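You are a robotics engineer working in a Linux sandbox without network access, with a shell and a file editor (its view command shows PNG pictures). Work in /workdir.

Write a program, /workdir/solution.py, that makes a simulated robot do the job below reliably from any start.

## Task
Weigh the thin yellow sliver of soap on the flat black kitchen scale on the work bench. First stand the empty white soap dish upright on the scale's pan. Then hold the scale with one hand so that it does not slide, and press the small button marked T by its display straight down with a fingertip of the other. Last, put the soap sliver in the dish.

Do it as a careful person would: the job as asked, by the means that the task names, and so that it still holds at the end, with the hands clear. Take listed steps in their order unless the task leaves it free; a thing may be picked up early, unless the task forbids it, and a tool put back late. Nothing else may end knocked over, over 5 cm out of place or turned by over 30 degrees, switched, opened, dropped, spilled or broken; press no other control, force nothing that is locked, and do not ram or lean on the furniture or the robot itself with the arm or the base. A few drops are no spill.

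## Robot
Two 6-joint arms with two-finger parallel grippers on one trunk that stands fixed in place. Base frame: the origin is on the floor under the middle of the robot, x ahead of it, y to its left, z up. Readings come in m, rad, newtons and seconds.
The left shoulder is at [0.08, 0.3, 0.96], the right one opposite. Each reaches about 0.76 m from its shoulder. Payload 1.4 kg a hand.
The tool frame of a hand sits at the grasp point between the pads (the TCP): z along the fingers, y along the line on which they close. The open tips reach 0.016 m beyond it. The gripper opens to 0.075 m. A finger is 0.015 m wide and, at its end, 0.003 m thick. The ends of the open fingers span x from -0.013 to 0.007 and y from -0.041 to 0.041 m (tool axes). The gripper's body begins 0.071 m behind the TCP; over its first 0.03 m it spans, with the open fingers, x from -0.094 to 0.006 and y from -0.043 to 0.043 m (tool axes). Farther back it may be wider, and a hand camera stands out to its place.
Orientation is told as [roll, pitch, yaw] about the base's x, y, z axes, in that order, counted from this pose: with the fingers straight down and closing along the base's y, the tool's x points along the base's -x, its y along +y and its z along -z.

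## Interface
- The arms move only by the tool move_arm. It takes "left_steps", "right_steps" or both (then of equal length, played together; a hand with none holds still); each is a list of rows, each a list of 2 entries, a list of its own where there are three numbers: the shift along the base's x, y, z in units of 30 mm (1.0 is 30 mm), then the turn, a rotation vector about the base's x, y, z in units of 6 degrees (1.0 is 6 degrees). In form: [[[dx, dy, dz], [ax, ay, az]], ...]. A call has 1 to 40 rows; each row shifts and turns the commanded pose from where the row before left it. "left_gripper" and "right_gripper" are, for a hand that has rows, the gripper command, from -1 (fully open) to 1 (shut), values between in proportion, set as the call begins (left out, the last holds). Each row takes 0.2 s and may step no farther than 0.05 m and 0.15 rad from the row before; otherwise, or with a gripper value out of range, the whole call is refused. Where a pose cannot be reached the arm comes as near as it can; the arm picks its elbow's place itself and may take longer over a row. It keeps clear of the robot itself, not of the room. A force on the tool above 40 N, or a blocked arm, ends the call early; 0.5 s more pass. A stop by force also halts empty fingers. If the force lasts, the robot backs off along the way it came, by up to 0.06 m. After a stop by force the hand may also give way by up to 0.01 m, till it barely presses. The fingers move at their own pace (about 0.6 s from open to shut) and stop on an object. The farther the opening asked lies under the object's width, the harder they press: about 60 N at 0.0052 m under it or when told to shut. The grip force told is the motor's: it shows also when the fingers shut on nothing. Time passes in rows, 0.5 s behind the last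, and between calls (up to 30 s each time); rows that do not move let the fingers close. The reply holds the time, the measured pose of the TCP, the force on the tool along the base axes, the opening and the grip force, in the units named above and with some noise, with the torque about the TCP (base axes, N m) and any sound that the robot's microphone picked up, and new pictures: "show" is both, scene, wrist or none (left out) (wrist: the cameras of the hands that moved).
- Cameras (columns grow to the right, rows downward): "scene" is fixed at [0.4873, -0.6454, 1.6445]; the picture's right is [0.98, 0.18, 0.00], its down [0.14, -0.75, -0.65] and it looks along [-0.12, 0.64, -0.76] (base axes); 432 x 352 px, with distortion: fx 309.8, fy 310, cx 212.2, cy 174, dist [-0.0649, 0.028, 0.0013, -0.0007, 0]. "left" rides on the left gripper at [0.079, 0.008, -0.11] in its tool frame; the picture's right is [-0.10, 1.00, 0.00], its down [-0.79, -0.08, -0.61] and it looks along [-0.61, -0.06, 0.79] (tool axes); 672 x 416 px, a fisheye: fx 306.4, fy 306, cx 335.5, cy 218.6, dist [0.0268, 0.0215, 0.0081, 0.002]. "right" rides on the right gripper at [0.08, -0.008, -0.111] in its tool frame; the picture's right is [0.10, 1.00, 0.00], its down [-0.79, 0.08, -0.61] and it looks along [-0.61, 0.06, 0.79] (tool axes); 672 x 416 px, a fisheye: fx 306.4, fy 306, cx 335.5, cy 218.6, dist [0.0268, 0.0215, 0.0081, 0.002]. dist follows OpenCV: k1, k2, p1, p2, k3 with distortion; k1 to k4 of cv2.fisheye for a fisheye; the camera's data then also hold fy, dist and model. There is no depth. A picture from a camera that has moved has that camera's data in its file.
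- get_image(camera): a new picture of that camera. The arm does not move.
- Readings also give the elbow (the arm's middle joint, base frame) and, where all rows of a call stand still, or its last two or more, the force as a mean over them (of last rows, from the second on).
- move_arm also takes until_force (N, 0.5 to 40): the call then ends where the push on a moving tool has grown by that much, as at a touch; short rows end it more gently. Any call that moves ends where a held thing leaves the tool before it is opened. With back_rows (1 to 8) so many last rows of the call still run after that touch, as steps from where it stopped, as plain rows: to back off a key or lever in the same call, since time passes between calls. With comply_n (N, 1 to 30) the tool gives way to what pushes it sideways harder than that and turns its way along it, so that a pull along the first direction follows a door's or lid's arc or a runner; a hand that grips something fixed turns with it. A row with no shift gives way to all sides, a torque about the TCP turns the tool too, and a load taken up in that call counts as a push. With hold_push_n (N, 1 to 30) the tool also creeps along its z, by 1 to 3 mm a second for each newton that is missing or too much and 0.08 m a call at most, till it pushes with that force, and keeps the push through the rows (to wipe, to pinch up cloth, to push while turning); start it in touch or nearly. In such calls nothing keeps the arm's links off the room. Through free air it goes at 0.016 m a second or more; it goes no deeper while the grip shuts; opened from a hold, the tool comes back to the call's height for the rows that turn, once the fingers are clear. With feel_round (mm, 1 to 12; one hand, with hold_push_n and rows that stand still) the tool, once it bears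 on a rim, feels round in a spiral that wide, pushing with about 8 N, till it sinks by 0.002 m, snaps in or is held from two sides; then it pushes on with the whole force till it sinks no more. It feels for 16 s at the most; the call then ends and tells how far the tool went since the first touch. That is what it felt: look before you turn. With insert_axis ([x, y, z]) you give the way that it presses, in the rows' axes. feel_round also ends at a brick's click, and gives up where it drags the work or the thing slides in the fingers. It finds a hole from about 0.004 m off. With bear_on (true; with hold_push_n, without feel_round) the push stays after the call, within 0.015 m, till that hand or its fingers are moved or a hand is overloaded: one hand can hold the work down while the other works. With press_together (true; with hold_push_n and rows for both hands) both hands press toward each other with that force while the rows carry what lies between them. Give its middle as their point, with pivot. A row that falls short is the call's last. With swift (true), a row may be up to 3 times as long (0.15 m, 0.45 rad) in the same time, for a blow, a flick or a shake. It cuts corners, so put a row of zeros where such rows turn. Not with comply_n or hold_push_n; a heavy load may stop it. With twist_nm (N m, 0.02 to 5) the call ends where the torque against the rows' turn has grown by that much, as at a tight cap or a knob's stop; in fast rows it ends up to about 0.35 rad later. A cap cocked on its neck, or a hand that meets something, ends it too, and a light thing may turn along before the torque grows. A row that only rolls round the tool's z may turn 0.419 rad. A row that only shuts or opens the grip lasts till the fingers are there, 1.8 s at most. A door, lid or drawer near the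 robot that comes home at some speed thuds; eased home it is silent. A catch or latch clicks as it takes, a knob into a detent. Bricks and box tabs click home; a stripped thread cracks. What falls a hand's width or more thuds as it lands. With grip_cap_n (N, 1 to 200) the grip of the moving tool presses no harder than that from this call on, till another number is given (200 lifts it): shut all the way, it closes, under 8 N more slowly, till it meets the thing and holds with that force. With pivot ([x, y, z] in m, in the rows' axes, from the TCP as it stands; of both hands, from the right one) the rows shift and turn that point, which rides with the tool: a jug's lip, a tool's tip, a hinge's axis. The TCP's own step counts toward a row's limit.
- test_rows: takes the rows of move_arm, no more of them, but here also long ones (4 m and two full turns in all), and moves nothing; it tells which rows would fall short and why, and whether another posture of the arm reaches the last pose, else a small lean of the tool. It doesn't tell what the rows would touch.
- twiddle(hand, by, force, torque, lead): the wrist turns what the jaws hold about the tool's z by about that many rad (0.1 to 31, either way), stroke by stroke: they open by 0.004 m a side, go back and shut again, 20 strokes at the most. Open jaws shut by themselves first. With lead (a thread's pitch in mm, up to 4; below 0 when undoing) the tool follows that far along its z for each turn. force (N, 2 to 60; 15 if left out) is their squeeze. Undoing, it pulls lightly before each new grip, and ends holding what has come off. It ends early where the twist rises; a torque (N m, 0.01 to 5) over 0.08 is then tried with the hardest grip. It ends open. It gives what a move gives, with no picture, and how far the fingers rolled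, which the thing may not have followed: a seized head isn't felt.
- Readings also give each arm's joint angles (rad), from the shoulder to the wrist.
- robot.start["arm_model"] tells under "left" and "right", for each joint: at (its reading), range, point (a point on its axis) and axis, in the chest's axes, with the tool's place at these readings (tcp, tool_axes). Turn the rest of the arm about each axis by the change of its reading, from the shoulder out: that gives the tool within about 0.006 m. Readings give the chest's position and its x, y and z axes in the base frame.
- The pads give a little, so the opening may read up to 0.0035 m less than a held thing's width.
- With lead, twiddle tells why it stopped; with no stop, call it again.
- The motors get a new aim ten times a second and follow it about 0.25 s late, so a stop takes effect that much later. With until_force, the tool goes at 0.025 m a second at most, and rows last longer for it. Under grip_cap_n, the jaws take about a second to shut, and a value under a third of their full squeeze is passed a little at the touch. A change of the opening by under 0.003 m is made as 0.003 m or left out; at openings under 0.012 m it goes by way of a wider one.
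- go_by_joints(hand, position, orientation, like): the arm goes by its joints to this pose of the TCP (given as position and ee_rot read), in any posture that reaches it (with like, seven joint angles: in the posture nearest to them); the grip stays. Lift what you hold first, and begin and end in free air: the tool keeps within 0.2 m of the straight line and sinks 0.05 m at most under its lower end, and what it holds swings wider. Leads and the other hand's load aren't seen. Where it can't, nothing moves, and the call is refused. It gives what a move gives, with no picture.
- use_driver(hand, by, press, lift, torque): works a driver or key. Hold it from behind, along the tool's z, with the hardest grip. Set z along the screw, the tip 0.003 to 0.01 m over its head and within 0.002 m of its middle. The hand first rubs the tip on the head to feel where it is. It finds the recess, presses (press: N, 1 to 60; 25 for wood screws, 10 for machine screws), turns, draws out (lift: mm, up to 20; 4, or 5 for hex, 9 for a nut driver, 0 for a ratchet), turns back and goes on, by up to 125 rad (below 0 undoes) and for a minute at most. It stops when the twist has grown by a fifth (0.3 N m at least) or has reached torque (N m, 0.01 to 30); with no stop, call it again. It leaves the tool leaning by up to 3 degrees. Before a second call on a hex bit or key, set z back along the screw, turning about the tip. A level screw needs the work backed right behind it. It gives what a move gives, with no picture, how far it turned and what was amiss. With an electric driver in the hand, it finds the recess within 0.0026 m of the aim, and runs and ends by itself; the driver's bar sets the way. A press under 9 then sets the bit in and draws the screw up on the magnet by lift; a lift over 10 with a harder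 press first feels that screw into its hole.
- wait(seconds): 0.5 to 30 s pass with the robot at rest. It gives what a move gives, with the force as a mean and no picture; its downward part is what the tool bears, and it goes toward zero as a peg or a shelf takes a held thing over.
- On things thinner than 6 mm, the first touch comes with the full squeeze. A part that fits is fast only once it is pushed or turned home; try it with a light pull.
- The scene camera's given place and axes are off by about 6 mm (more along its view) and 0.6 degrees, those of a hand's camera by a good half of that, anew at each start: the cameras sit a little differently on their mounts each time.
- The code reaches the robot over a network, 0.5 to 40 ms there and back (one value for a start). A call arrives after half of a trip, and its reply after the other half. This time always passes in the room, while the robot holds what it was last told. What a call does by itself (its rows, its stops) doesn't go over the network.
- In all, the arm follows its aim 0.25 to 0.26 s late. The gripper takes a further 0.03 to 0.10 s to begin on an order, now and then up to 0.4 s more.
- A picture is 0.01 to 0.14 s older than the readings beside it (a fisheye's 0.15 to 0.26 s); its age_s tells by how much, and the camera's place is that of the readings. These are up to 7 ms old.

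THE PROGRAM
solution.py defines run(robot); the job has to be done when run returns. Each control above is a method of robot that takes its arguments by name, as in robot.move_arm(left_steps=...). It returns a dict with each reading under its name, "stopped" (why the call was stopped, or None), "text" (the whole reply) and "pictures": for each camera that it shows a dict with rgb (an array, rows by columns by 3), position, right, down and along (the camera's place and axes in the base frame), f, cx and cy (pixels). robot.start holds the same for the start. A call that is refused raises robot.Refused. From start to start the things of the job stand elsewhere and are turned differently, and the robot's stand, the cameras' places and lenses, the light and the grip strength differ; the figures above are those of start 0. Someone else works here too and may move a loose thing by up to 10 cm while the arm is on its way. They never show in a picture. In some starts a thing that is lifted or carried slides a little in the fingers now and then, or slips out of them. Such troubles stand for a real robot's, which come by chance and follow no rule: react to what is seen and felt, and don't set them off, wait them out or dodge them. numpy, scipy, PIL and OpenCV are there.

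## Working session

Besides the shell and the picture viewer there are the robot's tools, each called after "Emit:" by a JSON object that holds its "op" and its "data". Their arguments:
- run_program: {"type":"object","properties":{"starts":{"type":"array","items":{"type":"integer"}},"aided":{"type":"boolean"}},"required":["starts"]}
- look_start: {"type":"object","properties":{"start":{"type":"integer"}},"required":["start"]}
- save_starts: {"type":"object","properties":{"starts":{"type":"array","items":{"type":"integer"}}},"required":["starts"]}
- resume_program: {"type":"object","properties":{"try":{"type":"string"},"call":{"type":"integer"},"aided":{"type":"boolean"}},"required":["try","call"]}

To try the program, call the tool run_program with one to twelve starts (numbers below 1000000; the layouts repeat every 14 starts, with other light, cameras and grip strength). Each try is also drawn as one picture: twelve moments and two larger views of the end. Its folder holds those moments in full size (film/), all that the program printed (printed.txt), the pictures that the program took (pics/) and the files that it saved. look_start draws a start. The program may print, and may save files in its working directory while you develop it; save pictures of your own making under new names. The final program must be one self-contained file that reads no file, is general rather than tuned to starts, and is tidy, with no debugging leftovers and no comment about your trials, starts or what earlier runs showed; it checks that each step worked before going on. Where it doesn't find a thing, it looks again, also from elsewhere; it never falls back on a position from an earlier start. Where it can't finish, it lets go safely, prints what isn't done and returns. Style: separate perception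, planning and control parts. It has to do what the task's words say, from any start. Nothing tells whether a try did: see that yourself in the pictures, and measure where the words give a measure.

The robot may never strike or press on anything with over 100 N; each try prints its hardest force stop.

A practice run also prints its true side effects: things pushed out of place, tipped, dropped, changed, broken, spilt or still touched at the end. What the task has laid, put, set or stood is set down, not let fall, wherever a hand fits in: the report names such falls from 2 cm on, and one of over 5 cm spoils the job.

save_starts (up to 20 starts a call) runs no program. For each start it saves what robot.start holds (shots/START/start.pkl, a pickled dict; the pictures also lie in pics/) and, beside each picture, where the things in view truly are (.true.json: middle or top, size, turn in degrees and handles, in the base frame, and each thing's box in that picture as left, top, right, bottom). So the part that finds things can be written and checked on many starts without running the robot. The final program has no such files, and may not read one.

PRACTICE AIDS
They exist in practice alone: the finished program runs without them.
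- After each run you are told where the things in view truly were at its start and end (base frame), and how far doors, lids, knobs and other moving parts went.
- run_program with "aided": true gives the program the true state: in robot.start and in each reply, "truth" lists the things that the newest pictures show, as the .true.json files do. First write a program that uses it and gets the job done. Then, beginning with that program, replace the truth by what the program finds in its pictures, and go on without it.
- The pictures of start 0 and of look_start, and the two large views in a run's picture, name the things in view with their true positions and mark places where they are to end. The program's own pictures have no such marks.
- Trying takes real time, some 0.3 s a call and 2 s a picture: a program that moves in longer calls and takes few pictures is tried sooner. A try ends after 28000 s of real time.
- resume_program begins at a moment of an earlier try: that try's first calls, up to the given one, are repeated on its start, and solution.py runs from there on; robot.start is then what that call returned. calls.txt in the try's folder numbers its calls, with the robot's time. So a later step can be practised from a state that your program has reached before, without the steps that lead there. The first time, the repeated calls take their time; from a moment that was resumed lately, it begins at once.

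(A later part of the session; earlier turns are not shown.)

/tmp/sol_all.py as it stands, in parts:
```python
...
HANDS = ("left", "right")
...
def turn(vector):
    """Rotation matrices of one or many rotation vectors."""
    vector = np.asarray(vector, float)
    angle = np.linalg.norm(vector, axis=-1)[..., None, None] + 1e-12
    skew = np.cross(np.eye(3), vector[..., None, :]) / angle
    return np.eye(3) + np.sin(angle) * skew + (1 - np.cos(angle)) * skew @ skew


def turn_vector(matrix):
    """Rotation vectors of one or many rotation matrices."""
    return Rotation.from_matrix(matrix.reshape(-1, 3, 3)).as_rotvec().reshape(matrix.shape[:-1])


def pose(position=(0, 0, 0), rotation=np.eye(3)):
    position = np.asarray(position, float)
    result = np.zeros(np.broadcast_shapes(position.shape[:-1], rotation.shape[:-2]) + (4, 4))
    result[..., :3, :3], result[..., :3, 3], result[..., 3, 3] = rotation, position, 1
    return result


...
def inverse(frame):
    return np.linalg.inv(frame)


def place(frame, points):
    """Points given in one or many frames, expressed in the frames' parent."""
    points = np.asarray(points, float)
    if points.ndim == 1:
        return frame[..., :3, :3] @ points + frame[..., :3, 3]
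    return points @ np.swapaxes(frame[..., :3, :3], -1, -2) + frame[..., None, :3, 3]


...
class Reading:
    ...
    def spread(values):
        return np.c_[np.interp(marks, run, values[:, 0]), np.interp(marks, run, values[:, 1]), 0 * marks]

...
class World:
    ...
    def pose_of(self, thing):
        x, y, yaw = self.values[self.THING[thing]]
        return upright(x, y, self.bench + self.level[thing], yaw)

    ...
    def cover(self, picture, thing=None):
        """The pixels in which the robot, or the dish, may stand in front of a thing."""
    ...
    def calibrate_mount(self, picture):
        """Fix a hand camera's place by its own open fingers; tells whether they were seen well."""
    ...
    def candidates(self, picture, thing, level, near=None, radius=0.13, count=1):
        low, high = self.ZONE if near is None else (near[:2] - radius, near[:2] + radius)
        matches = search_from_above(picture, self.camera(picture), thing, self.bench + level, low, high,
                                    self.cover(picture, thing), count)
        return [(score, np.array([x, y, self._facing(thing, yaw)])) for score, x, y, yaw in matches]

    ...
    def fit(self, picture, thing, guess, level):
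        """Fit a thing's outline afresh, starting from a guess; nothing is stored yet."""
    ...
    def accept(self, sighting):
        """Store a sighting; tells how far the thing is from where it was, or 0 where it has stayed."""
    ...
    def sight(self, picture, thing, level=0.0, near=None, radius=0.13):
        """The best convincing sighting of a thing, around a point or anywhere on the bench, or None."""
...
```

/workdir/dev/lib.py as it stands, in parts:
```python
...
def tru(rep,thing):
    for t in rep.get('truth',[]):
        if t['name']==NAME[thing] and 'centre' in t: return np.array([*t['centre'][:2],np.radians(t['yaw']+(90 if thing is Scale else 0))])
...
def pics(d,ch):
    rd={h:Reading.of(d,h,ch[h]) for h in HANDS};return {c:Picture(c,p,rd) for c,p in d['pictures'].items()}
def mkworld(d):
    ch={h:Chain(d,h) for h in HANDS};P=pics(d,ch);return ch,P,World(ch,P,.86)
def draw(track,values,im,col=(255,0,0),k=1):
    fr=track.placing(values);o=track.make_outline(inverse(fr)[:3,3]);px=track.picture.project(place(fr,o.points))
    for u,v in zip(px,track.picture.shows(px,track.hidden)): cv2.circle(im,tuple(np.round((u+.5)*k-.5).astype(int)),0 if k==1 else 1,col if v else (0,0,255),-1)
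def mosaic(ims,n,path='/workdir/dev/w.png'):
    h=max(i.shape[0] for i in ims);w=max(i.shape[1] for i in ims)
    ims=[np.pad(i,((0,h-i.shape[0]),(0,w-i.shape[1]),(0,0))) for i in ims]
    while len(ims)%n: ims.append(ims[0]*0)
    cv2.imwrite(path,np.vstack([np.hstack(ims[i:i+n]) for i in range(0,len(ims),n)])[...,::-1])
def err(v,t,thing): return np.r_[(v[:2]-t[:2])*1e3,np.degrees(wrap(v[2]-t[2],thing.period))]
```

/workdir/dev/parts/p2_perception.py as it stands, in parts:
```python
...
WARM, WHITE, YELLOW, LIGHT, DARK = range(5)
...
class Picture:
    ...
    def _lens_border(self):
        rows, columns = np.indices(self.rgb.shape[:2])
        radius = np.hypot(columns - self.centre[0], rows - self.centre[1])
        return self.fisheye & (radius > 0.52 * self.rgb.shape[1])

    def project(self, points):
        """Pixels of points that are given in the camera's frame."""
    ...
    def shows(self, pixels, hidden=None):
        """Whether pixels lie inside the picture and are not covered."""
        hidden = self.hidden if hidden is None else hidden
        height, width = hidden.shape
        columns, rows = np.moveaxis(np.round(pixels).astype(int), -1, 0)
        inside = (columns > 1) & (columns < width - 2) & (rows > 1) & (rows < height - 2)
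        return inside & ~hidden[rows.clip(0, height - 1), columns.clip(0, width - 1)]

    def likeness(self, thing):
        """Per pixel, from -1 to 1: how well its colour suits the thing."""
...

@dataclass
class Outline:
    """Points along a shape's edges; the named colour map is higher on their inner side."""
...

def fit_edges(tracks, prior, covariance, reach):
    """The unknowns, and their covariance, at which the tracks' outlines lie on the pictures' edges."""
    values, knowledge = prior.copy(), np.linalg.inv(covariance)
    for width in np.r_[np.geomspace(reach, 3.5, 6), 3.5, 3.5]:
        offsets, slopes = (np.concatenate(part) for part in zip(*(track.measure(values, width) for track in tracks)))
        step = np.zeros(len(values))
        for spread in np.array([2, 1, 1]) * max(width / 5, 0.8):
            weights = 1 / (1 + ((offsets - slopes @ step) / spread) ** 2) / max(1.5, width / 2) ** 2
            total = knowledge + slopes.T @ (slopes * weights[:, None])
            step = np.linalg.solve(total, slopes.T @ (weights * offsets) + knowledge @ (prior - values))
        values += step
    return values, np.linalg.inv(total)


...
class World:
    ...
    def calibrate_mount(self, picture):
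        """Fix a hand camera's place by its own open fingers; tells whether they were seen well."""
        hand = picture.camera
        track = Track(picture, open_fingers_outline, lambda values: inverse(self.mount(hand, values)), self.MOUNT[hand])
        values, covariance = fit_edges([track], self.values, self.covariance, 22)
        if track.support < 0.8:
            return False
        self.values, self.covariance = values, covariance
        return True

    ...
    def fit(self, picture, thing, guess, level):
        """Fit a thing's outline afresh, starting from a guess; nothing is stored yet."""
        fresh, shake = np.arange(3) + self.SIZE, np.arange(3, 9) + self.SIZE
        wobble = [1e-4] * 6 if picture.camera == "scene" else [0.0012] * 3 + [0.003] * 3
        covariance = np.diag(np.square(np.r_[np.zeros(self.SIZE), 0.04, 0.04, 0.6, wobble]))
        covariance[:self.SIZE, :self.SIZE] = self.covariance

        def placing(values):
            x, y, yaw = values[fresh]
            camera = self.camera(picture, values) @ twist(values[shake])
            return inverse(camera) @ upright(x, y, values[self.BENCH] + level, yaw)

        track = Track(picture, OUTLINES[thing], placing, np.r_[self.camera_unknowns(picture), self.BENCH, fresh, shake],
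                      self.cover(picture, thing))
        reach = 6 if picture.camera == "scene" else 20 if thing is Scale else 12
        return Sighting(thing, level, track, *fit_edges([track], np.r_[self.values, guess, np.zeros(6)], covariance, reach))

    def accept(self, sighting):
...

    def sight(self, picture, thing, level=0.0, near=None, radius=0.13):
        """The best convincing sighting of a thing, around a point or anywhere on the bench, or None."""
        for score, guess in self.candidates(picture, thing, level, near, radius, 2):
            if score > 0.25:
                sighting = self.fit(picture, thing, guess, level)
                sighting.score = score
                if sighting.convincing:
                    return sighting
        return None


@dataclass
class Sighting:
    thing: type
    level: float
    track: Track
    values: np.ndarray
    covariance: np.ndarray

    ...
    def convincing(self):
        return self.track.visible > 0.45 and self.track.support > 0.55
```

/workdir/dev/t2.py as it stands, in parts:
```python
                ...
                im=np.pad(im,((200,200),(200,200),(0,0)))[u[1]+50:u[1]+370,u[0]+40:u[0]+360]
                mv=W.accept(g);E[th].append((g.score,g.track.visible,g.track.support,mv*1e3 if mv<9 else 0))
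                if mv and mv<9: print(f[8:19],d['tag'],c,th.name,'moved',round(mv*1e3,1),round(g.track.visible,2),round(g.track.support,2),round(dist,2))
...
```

View /workdir/dev/w.png

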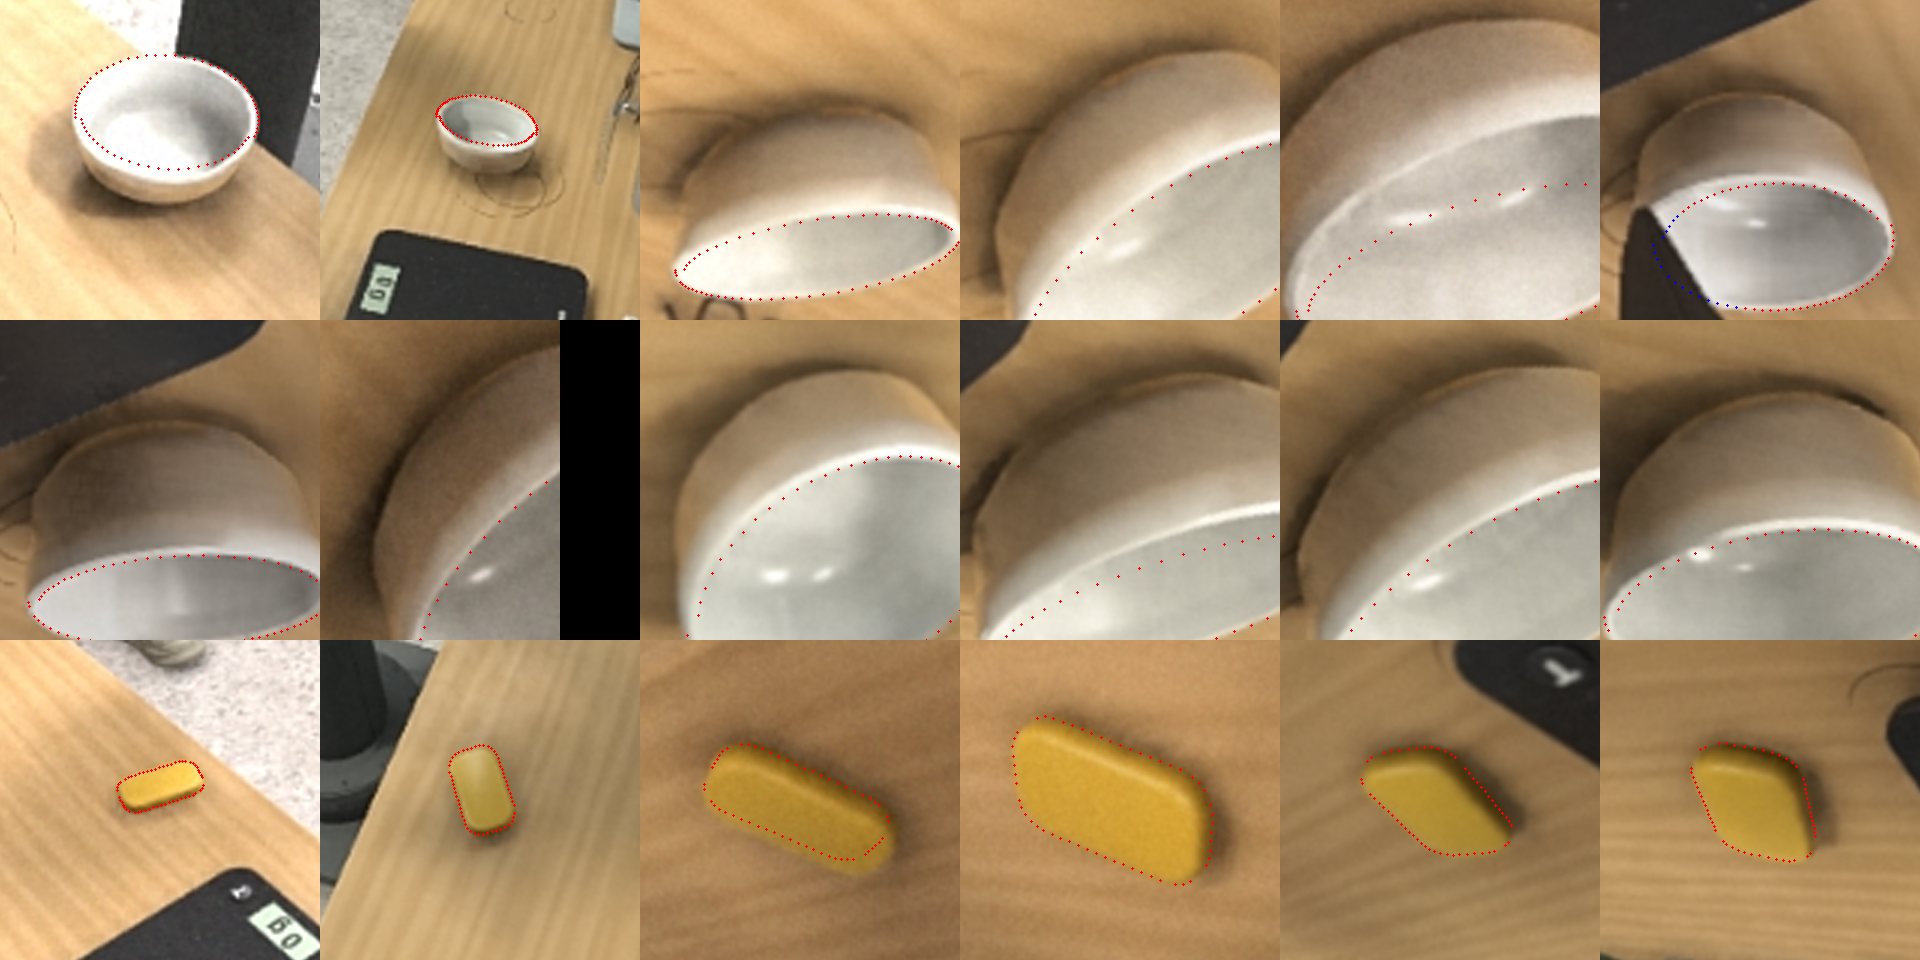

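```bash
cd /workdir/dev; cat > t3.py <<'E'
from lib import *
ims=[]
for f,h in(('../runs/004_start13/log.pkl','right'),('../runs/004_start4/log.pkl','left'),('../runs/004_start4/log.pkl','right')):
    L=pickle.load(open(f,'rb'));ch,P,W=mkworld(L[0]);[W.calibrate_mount(P[h]) for h in HANDS]
    p=pics(L[2],ch)['scene'];W.accept(W.sight(p,Scale))
    d=[d for d in L if d['tag']==h+'0'][0];p=pics(d,ch)[h]
    for sc,g in W.candidates(p,Scale,0,W.pose_of(Scale)[:3,3],.1):
        s=W.fit(p,Scale,g,0);im=p.rgb.copy();im[W.cover(p,Scale)]//=2
        draw(s.track,np.r_[W.values,g,np.zeros(6)],im,(0,255,0));draw(s.track,np.r_[W.values,W.values[W.THING[Scale]],np.zeros(6)],im,(255,255,0));draw(s.track,s.values,im);ims.append(im);print(sc,s.track.support,err(g,tru(L[0],Scale),Scale))
mosaic(ims,3)
E
python3 t3.py
```

```text
0.6155897 0.5447761194029851 [-44.2  -8.    0. ]
0.5846384 0.49714285714285716 [ 96.2 -27.4 -90. ]
0.67778164 0.44021739130434784 [40.2 28.6  5. ]
```

View /workdir/dev/w.png

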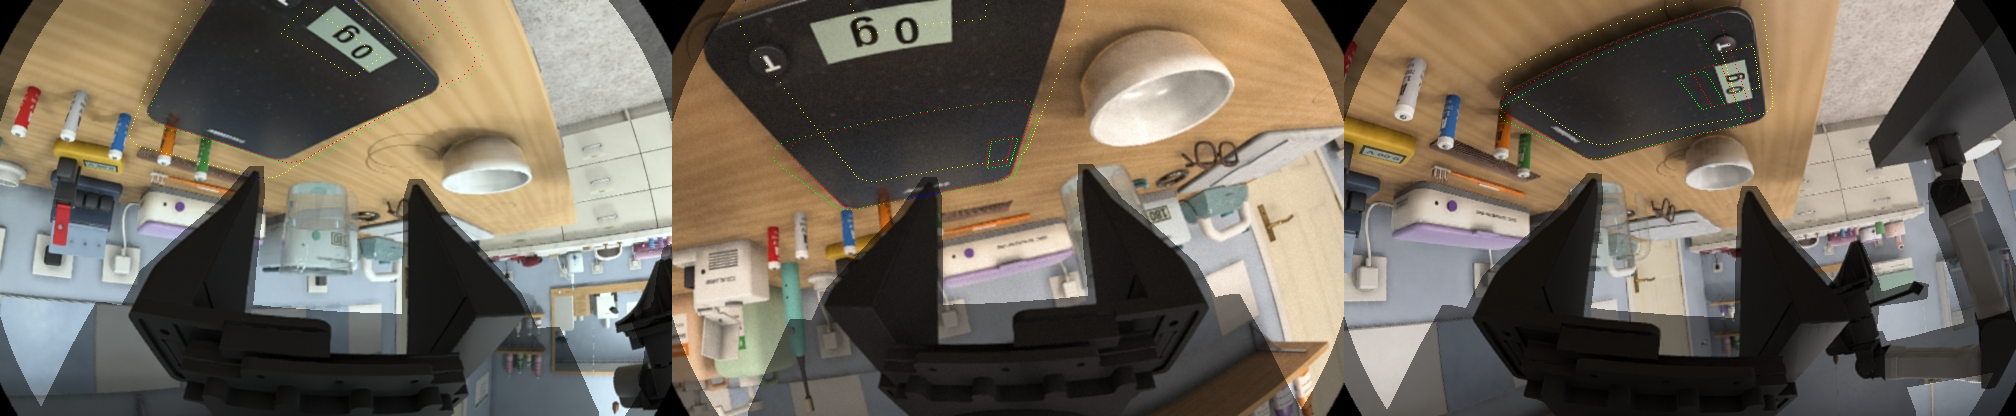

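```bash
cd /workdir/dev; python3 - <<'E'
p='parts/p2_perception.py';s=open(p).read()
s=s.replace("radius > 0.52 *","radius > 0.54 *")
s=s.replace('''

def fit_edges(tracks, prior, covariance, reach):
    """The unknowns, and their covariance, at which the tracks' outlines lie on the pictures' edges."""
    values, knowledge = prior.copy(), np.linalg.inv(covariance)
''','''
    def scorer(self, values, likeness):
        """A function that rates many small changes of the unknowns by the colours on both sides of the outline."""
        frame = self.placing(values)
        rates = np.zeros((len(values), 6))
        for i in self.unknowns:
            nudged = values.copy()
            nudged[i] += 1e-5
            change = inverse(frame) @ self.placing(nudged)
            rates[i] = np.r_[change[:3, 3], turn_vector(change[:3, :3])] / 1e-5
        outline = self.make_outline(inverse(frame)[:3, 3])
        outline = outline[outline.maps != LIGHT][::2]
        depth = min(0.03 * np.linalg.norm(frame[:3, 3]), 0.008)
        probes = np.concatenate([outline.points + k * depth * outline.outward for k in (-1, -0.35, 0.35, 1)])
        signs = np.repeat([1, 1, -1, -1], len(outline.points))

        def score(changes):
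            moves = changes @ rates
            pixels = self.picture.project(place(frame @ pose(moves[:, :3], turn(moves[:, 3:])), probes))
            colours = cv2.remap(likeness, pixels.astype(np.float32), None, cv2.INTER_LINEAR)
            return (colours * self.picture.shows(pixels, self.hidden) * signs).mean(1)

        return score


def align_regions(tracks, thing, prior, covariance):
    """A rough fit by colour alone, which also finds a thing that is far from where it is expected."""
    scorers = [track.scorer(prior, track.picture.likeness(thing)) for track in tracks]
    root, dice = np.linalg.cholesky(covariance), np.random.default_rng(0)
    draws = dice.standard_normal((1200, len(prior)))
    for _ in range(7):
        scores = sum(score(draws @ root.T) for score in scorers) - 0.001 * (draws ** 2).sum(1)
        best = draws[np.argsort(-scores)[:60]]
        mixes = dice.standard_normal((440, len(best))) / np.sqrt(len(best))
        draws = np.vstack([best, best.mean(0) + 1.1 * mixes @ (best - best.mean(0))])
    return prior + root @ best[:15].mean(0)


def fit_edges(tracks, start, prior, covariance, reach):
    """The unknowns, and their covariance, at which the tracks' outlines lie on the pictures' edges."""
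    values, knowledge = start.copy(), np.linalg.inv(covariance)
''')
s=s.replace("fit_edges([track], self.values, self.covariance, 22)","fit_edges([track], self.values, self.values, self.covariance, 22)")
s=s.replace('''        covariance = np.diag(np.square(np.r_[np.zeros(self.SIZE), 0.04, 0.04, 0.6, wobble]))
        covariance[:self.SIZE, :self.SIZE] = self.covariance
''','''        spread = np.r_[np.zeros(self.SIZE), 0.012, 0.012, 0.012 / thing.half[0], wobble]
        spread[self.ARM.get(picture.camera, [])] = 0.0015
        covariance = np.diag(spread ** 2)
        covariance[:self.SIZE, :self.SIZE] += self.covariance
''')
s=s.replace('''        reach = 6 if picture.camera == "scene" else 20 if thing is Scale else 12
        return Sighting(thing, level, track, *fit_edges([track], np.r_[self.values, guess, np.zeros(6)], covariance, reach))
''','''        prior = np.r_[self.values, guess, np.zeros(6)]
        start = align_regions([track], thing, prior, covariance)
        covariance[fresh, fresh] *= 25
        reach = 5 if picture.camera == "scene" else 10
        return Sighting(thing, level, track, *fit_edges([track], start, prior, covariance, reach))
''')
a=s.index("    def sight(");b=s.index("@dataclass\nclass Sighting")
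s=s[:a]+'''    def sight(self, picture, thing, level=0.0, near=None, radius=0.13):
        """The best convincing sighting of a thing, around a point or anywhere on the bench, or None."""
        def guesses():
            if self.level.get(thing) == level:
                yield self.values[self.THING[thing]]
            yield from (guess for score, guess in self.candidates(picture, thing, level, near, radius, 2) if score > 0.3)

        best = None
        for guess in guesses():
            sighting = self.fit(picture, thing, guess, level)
            if sighting.convincing and (best is None or sighting.quality > best.quality):
                best = sighting
            if best and best.track.support > 0.9 and best.track.visible > 0.6:
                break
        return best


'''+s[b:]
s=s.replace("return self.track.visible > 0.45 and self.track.support > 0.55","return self.track.visible > 0.45 and self.track.support > (0.6 if self.track.picture.camera == \"scene\" else 0.7)\n\n    @property\n    def quality(self):\n        return self.track.visible * (self.track.support - 0.4)")
open(p,'w').write(s)
s=open('t2.py').read()
s=s.replace("g.score,","0,").replace("mv=W.accept(g);","mv=W.accept(g);KEEP.append((f,d['tag'],c,th,g.track.placing(g.values),g.track.hidden));").replace("ims={","KEEP=[];ims={")+"pickle.dump(KEEP,open('keep.pkl','wb'))\n"
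open('t2.py','w').write(s)
E
time python3 t2.py
```

```text
004_start13 right0 right scale moved 28.5 0.88 0.99 0.27
004_start13 right0 right dish moved 66.2 1.0 0.79 0.41
004_start13 right8 right soap moved 30.0 1.0 1.0 0.32
004_start13 right0 right soap moved 17.0 0.48 1.0 0.35
004_start13 [array([ 59.1, -33.9,   2.1]), array([ 4.7, -8.3,  2. ]), array([19.7, -4.2, -0.3])] bench 0.8576 [ 0.6 -0.   1.1  0.3 -0.4  1.2  0.5 -0.3  0.6 -4.3  1.5 -2.4] [-1.1  1.2 -6.5] [-0.1  2.  -0.2]
004_start14 [array([-3.4, -4.7,  0.2]), array([ -5.6, -10.7,   0.8]), array([-2.8, -5.2, -0.6])] bench 0.8582 [-0.3 -0.2  1.1  0.5 -0.5  2.3 -1.1  0.3  0.3  2.3 -0.5 -0.3] [-0.8 -5.2 -2.6] [-0.4 -1.5  4.5]
004_start4/ [array([-12.7,  -2. ,   0.2]), array([-8.2, -7.9,  1. ]), array([-10.6,   0.5,  -0.3])] bench 0.8607 [-0.9 -0.1  1.1  3.2 -1.3  1.1 -1.   0.3  0.3  3.7 -1.5 -1.3] [ 0.1  3.8 -2.2] [ 4.6 -1.2 -5.1]Traceback (most recent call last):
  File "/workdir/dev/t2.py", line 11, in <module>
    if c!='scene' and not p.shows(p.project(place(inverse(W.camera(p)),W.pose_of(th)[:3,3])),p.hidden): continue
                                                                       ~~~~~~~~~^^^^
  File "/tmp/sol_all.py", line 547, in pose_of
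    return upright(x, y, self.bench + self.level[thing], yaw)
                                      ~~~~~~~~~~^^^^^^^
KeyError: <class 'sol_all.Dish'>

real	0m46.338s
user	1m23.540s
sys	0m2.074s
```

```bash
cd /workdir/dev; cat > t3.py <<'E'
from lib import *
ims=[]
L=pickle.load(open('../runs/004_start13/log.pkl','rb'));ch,P,W=mkworld(L[0]);print([W.calibrate_mount(P[h]) for h in HANDS])
p=pics(L[2],ch)['scene'];W.accept(W.sight(p,Scale))
for d in L:
    if d['tag'][:-1]!='right': continue
    p=pics(d,ch)['right'];s=W.sight(p,Scale,near=W.pose_of(Scale)[:3,3],radius=.1)
    if s is None: print(d['tag'],None);continue
    im=p.rgb.copy();draw(s.track,s.values,im);ims.append(im);mv=W.accept(s)
    print(d['tag'],round(s.track.visible,2),round(s.track.support,2),round(mv*1e3),err(W.values[31:34],tru(L[0],Scale),Scale),np.degrees(W.values[6:12]),round(W.bench,4),d['right_joint angles'])
mosaic([ims[0],ims[-2],ims[-1]],3)
E
OMP_NUM_THREADS=1 python3 t3.py
```

```text
[True, True]
right0 0.88 0.99 0 [18.2 -6.1 -0.4] [-0.3 -1.  -0.1 -2.8  1.1 -2.6] 0.8625 [0.375, 0.414, 0.0, 1.382, 0.773, 1.297, -0.19]
right1 0.5 1.0 0 [21.1 -6.2 -0.6] [-0.1 -0.5  0.1 -4.   1.  -2.3] 0.8595 [0.599, 0.67, 0.0, 0.635, 1.328, 1.887, 0.246]
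right2 0.78 1.0 0 [21.9 -5.4 -0.7] [-0.2 -0.3  0.  -4.2  0.9 -2.3] 0.8592 [0.34, 0.857, 0.0, 0.663, 1.267, 1.148, -0.483]
right3 0.95 0.95 0 [18.6 -4.1 -1. ] [ 0.1 -1.5  1.9 -4.2  1.4 -1.6] 0.8627 [0.339, 0.382, 0.0, 1.304, 0.984, 1.185, -0.442]
right4 1.0 0.8 0 [21.1 -2.4 -1.3] [ 0.1 -0.9  0.9 -4.4  1.4 -1.5] 0.8611 [0.115, 0.178, 0.0, 1.749, 0.449, 1.127, -0.511]
right5 0.75 0.99 0 [20.2 -4.3 -0.9] [ 0.1 -0.9  1.  -4.6  1.3 -1.6] 0.8599 [0.545, 0.559, 0.0, 1.108, 0.976, 1.869, 0.627]
right6 0.89 1.0 0 [19.8 -5.  -1.2] [ 0.1 -0.9  1.  -4.5  1.3 -1.6] 0.8598 [0.403, 0.503, 0.0, 1.255, 0.815, 1.536, -0.3]
right7 0.52 0.97 0 [20.3 -5.3 -1. ] [ 0.1 -0.8  0.9 -4.5  1.3 -1.8] 0.859 [0.705, 0.396, 0.0, 1.497, 0.431, 1.93, 0.405]
right8 0.88 0.95 0 [21.5 -7.6 -0.7] [ 0.1 -0.7  0.9 -4.5  1.2 -2.1] 0.8585 [0.672, 0.365, 0.0, 1.466, 0.873, 2.335, 0.857]
right9 0.9 0.97 0 [20.9 -7.4 -0.4] [ 0.1 -0.7  0.9 -4.5  1.2 -2. ] 0.8584 [0.709, 0.545, 0.0, 1.154, 1.082, 2.281, 0.873]
right0 None
right1 0.64 0.99 0 [20.9 -7.2 -0.8] [ 0.  -0.6  0.9 -4.6  1.2 -2.2] 0.8584 [0.482, 0.457, 0.0, 1.408, 0.567, 1.604, -0.007]
```

View /workdir/dev/w.png

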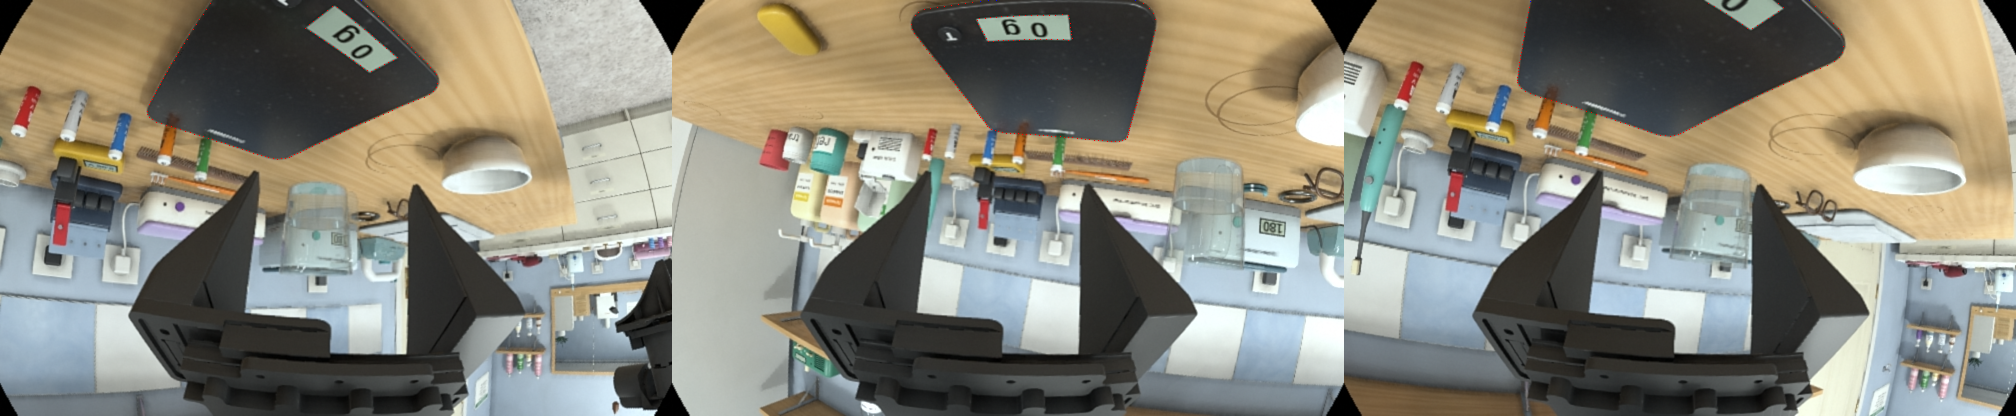

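```bash
cd /workdir; ls -R . | head -100; cat dev/parts/p1_geometry.py
```

```text
.:
dev
pics
runs
shots
solution.py
start0

./dev:
a1.py
a10.py
a2.py
a3.py
a4.py
a5.py
a6.py
a7.py
a8.py
a9.py
base.py
build.sh
cam.py
dishviews.pkl
fit0.py
kin.py
lib.py
list.py
m0.png
m1.png
m2.png
m3.png
mock.py
parts
poses.pkl
t1.py
t2.py
t3.py
w.png

./dev/parts:
p1_geometry.py
p2_perception.py

./pics:

./runs:
002_start0
003_start13
003_start14
003_start18
003_start4
003_start7
003_start8
004_start13
004_start14
004_start4
004_start7
004_start8

./runs/002_start0:
calls.txt
film
film.png
log.pkl
pics
printed.txt
solution.py

./runs/002_start0/film:
00_0s.png
01_1s.png
02_8s.png
03_14s.png
04_19s.png
05_24s.png
06_27s.png
07_32s.png
08_39s.png
09_45s.png
10_49s.png
11_49s.png

./runs/002_start0/pics:
000_left.json
000_left.png
000_right.json
000_right.png
000_scene.json
000_scene.png
001_left.json
001_left.png
001_right.json
001_right.png
001_scene.json
001_scene.png
005_left.json
005_left.png
006_left.json
006_left.png
007_left.json
"""Weigh a soap sliver: dish onto the scale, hold the scale and press T, soap into the dish.

Parts: geometry, perception, planning, control, and the job that strings them together.
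Lengths are in metres, angles in radians, poses are 4 x 4 matrices in the base frame.
"""
from dataclasses import dataclass

import cv2
import numpy as np
from scipy.ndimage import map_coordinates
from scipy.spatial.transform import Rotation

# ======================================================================================
# Geometry: poses, the arms and the shapes of the things
# ======================================================================================

HANDS = ("left", "right")
UP = np.array([0.0, 0.0, 1.0])
FINGERS_DOWN = np.diag([-1.0, 1.0, -1.0])
FULL_OPENING = 0.075


def turn(vector):
    """Rotation matrices of one or many rotation vectors."""
    vector = np.asarray(vector, float)
    angle = np.linalg.norm(vector, axis=-1)[..., None, None] + 1e-12
    skew = np.cross(np.eye(3), vector[..., None, :]) / angle
    return np.eye(3) + np.sin(angle) * skew + (1 - np.cos(angle)) * skew @ skew


def turn_vector(matrix):
    """Rotation vectors of one or many rotation matrices."""
    return Rotation.from_matrix(matrix.reshape(-1, 3, 3)).as_rotvec().reshape(matrix.shape[:-1])


def pose(position=(0, 0, 0), rotation=np.eye(3)):
    position = np.asarray(position, float)
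    result = np.zeros(np.broadcast_shapes(position.shape[:-1], rotation.shape[:-2]) + (4, 4))
    result[..., :3, :3], result[..., :3, 3], result[..., 3, 3] = rotation, position, 1
    return result


def twist(six):
    """The pose of a shift followed by a rotation vector."""
    return pose(six[:3], turn(six[3:]))


def upright(x, y, z, yaw):
    return pose((x, y, z), turn(UP * yaw))


def inverse(frame):
    return np.linalg.inv(frame)


def place(frame, points):
    """Points given in one or many frames, expressed in the frames' parent."""
    points = np.asarray(points, float)
    if points.ndim == 1:
        return frame[..., :3, :3] @ points + frame[..., :3, 3]
    return points @ np.swapaxes(frame[..., :3, :3], -1, -2) + frame[..., None, :3, 3]


def shifted(frame, shift):
    return pose(shift) @ frame


def unit(vectors):
    return vectors / (np.linalg.norm(vectors, axis=-1, keepdims=True) + 1e-12)


def wrap(angle, period=2 * np.pi):
    return (angle + period / 2) % period - period / 2


def yaw_of(frame):
    return np.arctan2(frame[..., 1, 0], frame[..., 0, 0])


def tilt_of(frame):
    return np.arccos(np.clip(frame[..., 2, 2], -1, 1))


class Chain:
    """Kinematics of one arm, from the robot's own arm model."""

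    def __init__(self, start, hand):
        model = start["arm_model"][hand]
        self.used = [i for i, axis in enumerate(model["axis"]) if np.linalg.norm(axis) > 0.5]
        chest = pose(start["chest position"], np.array(start["chest axes"]).T)
        self.axes = unit(np.array(model["axis"])[self.used]) @ chest[:3, :3].T
        self.points = place(chest, np.array(model["point"])[self.used])
        self.rest = np.array(model["at"])[self.used]
        self.low, self.high = np.array(model["range"])[self.used].T
        self.rest_tool = chest @ pose(model["tcp"], np.array(model["tool_axes"]).T)
        self.shoulder = self.points[0]

    def links(self, joints):
        """The tool's pose and each joint's point and axis, for one or many postures."""
        rotations = turn(self.axes * (joints - self.rest)[..., None])
        steps = pose(self.points - (rotations @ self.points[..., None])[..., 0], rotations)
        frame, points, axes = np.eye(4), [], []
        for i in range(len(self.used)):
            frame = frame @ steps[..., i, :, :]
            points.append(place(frame, self.points[i]))
            axes.append(frame[..., :3, :3] @ self.axes[i])
        return frame @ self.rest_tool, np.stack(points, -2), np.stack(axes, -2)

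    def tool(self, joints):
        return self.links(joints)[0]

    def bearing(self, point):
        """The direction from the shoulder to a point, seen from above."""
        return np.arctan2(point[..., 1] - self.shoulder[1], point[..., 0] - self.shoulder[0])

    def solve(self, goals):
        """Elbow-up joint angles for one or many tool poses, and their slack to the nearest limit.

        The slack is negative where the pose is out of reach.
        """
        joints = np.broadcast_to(self.rest, goals.shape[:-2] + self.rest.shape).copy()
        swing = self.bearing(goals[..., :3, 3]) - self.bearing(self.rest_tool[:3, 3])
        joints[..., 0] += swing * self.axes[0, 2]
        for _ in range(18):
            tool, points, axes = self.links(joints)
            miss = np.concatenate([
                goals[..., :3, 3] - tool[..., :3, 3],
                0.2 * turn_vector(goals[..., :3, :3] @ np.swapaxes(tool[..., :3, :3], -1, -2))], -1)
            rates = np.concatenate([np.cross(axes, tool[..., None, :3, 3] - points), 0.2 * axes], -1)
            normal = rates @ np.swapaxes(rates, -1, -2) + 2e-5 * np.eye(6)
            step = np.linalg.solve(normal, rates @ miss[..., None])[..., 0]
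            step /= np.maximum(1, np.abs(step).max(-1, keepdims=True) / 0.4)
            joints = np.clip(joints + step, self.low, self.high)
        slack = np.minimum(joints - self.low, self.high - joints)
        slack[..., 2] *= 0.3  # a nearly straight elbow leaves hardly any reach
        error = np.linalg.norm(miss, axis=-1)
        return joints, np.where(error < 3e-4, slack.min(-1), -error)


@dataclass
class Reading:
    """What the motors of one arm tell."""
    tool: np.ndarray
    joints: np.ndarray
    opening: float
    force: np.ndarray

    @classmethod
    def of(cls, reply, hand, chain):
        rotation = Rotation.from_euler("xyz", reply[hand + "_ee_rot"]).as_matrix() @ FINGERS_DOWN
        return cls(pose(reply[hand + "_position"], rotation),
                   np.array(reply[hand + "_joint angles"])[chain.used],
                   reply[hand + "_opening"], np.array(reply[hand + "_ft_force"]))


def finger_corners(opening, side):
    """Corners of the convex tip and of the convex root of one finger, in the tool frame."""
    tip = [(0.006, 0, 0.016), (0.006, 0.003, 0.016), (-0.006, 0, 0.016), (-0.006, 0.003, 0.016)]
    waist = [(0.006, 0, -0.014), (0.006, 0.009, -0.014), (-0.031, 0, -0.014), (-0.031, 0.008, -0.014)]
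    root = [(0.006, 0, -0.071), (0.006, 0.025, -0.071), (0.006, 0.025, -0.054),
            (-0.066, 0, -0.071), (-0.066, 0.020, -0.071)]
    return [(np.array(part) + (0, opening / 2, 0)) * (1, side, 1) for part in (tip + waist, waist + root)]


def box_corners(x, y, z):
    return np.array([(a, b, c) for a in x for b in y for c in z])


PALM_CORNERS = box_corners((-0.094, 0.008), (-0.056, 0.056), (-0.10, -0.063))


def rounded_ring(half_x, half_y, radius, count):
    """Evenly spread points of a rounded rectangle, and their outward normals."""
    angles = np.concatenate([np.linspace(0, np.pi / 2, 16) + k * np.pi / 2 for k in range(4)] + [[0]])
    signs = np.repeat([(1, 1), (-1, 1), (-1, -1), (1, -1), (1, 1)], [16, 16, 16, 16, 1], 0)
    normals = np.c_[np.cos(angles), np.sin(angles)]
    points = signs * (half_x - radius, half_y - radius) + radius * normals
    run = np.r_[0, np.cumsum(np.linalg.norm(np.diff(points, axis=0), axis=1))]
    marks = (np.arange(count) + 0.5) / count * run[-1]

    def spread(values):
        return np.c_[np.interp(marks, run, values[:, 0]), np.interp(marks, run, values[:, 1]), 0 * marks]

    return spread(points), unit(spread(normals))


def ellipse_points(half_x, half_y, normals):
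    """The points of an ellipse at which it has the given outward normals."""
    scaled = normals * (half_x, half_y, 0)
    return scaled * (half_x, half_y, 0) / np.linalg.norm(scaled, axis=-1, keepdims=True)


def compass(count):
    angles = np.arange(count) * 2 * np.pi / count
    return np.c_[np.cos(angles), np.sin(angles), 0 * angles]


class Scale:
    """Origin under its middle, x pointing away from the display."""
    name = "scale"
    period = 2 * np.pi
    half = (0.110, 0.085)
    height = 0.018
    pan = np.array([0.018, 0.0, height])
    button = np.array([-0.086, -0.055, height + 0.003])
    display = np.array([-0.0865, 0.0, height])
    display_half = (0.0125, 0.031)
    edge, normals = rounded_ring(*half, 0.020, 140)
    rings = np.array([edge + UP * 0.013, edge + UP * height])


class Dish:
    """Origin under its middle, x along its length."""
    name = "dish"
    period = np.pi
    half = (0.058, 0.045)
    height = 0.047
    wall = 0.004
    floor = 0.005
    normals = compass(72)
    rings = np.array([ellipse_points(0.041, 0.031, normals) + UP * 0.002,
                      ellipse_points(0.053, 0.041, normals) + UP * 0.016,
                      ellipse_points(*half, normals) + UP * 0.0445,
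                      ellipse_points(0.057, 0.044, normals) + UP * 0.0465])


class Soap:
    """Origin under its middle, x along its length."""
    name = "soap"
    period = np.pi
    half = (0.035, 0.020)
    height = 0.012
    edge, normals = rounded_ring(*half, 0.013, 56)
    rings = np.array([edge - 0.003 * normals, edge + UP * 0.003, edge + UP * 0.009,
                      edge - 0.003 * normals + UP * height])
```

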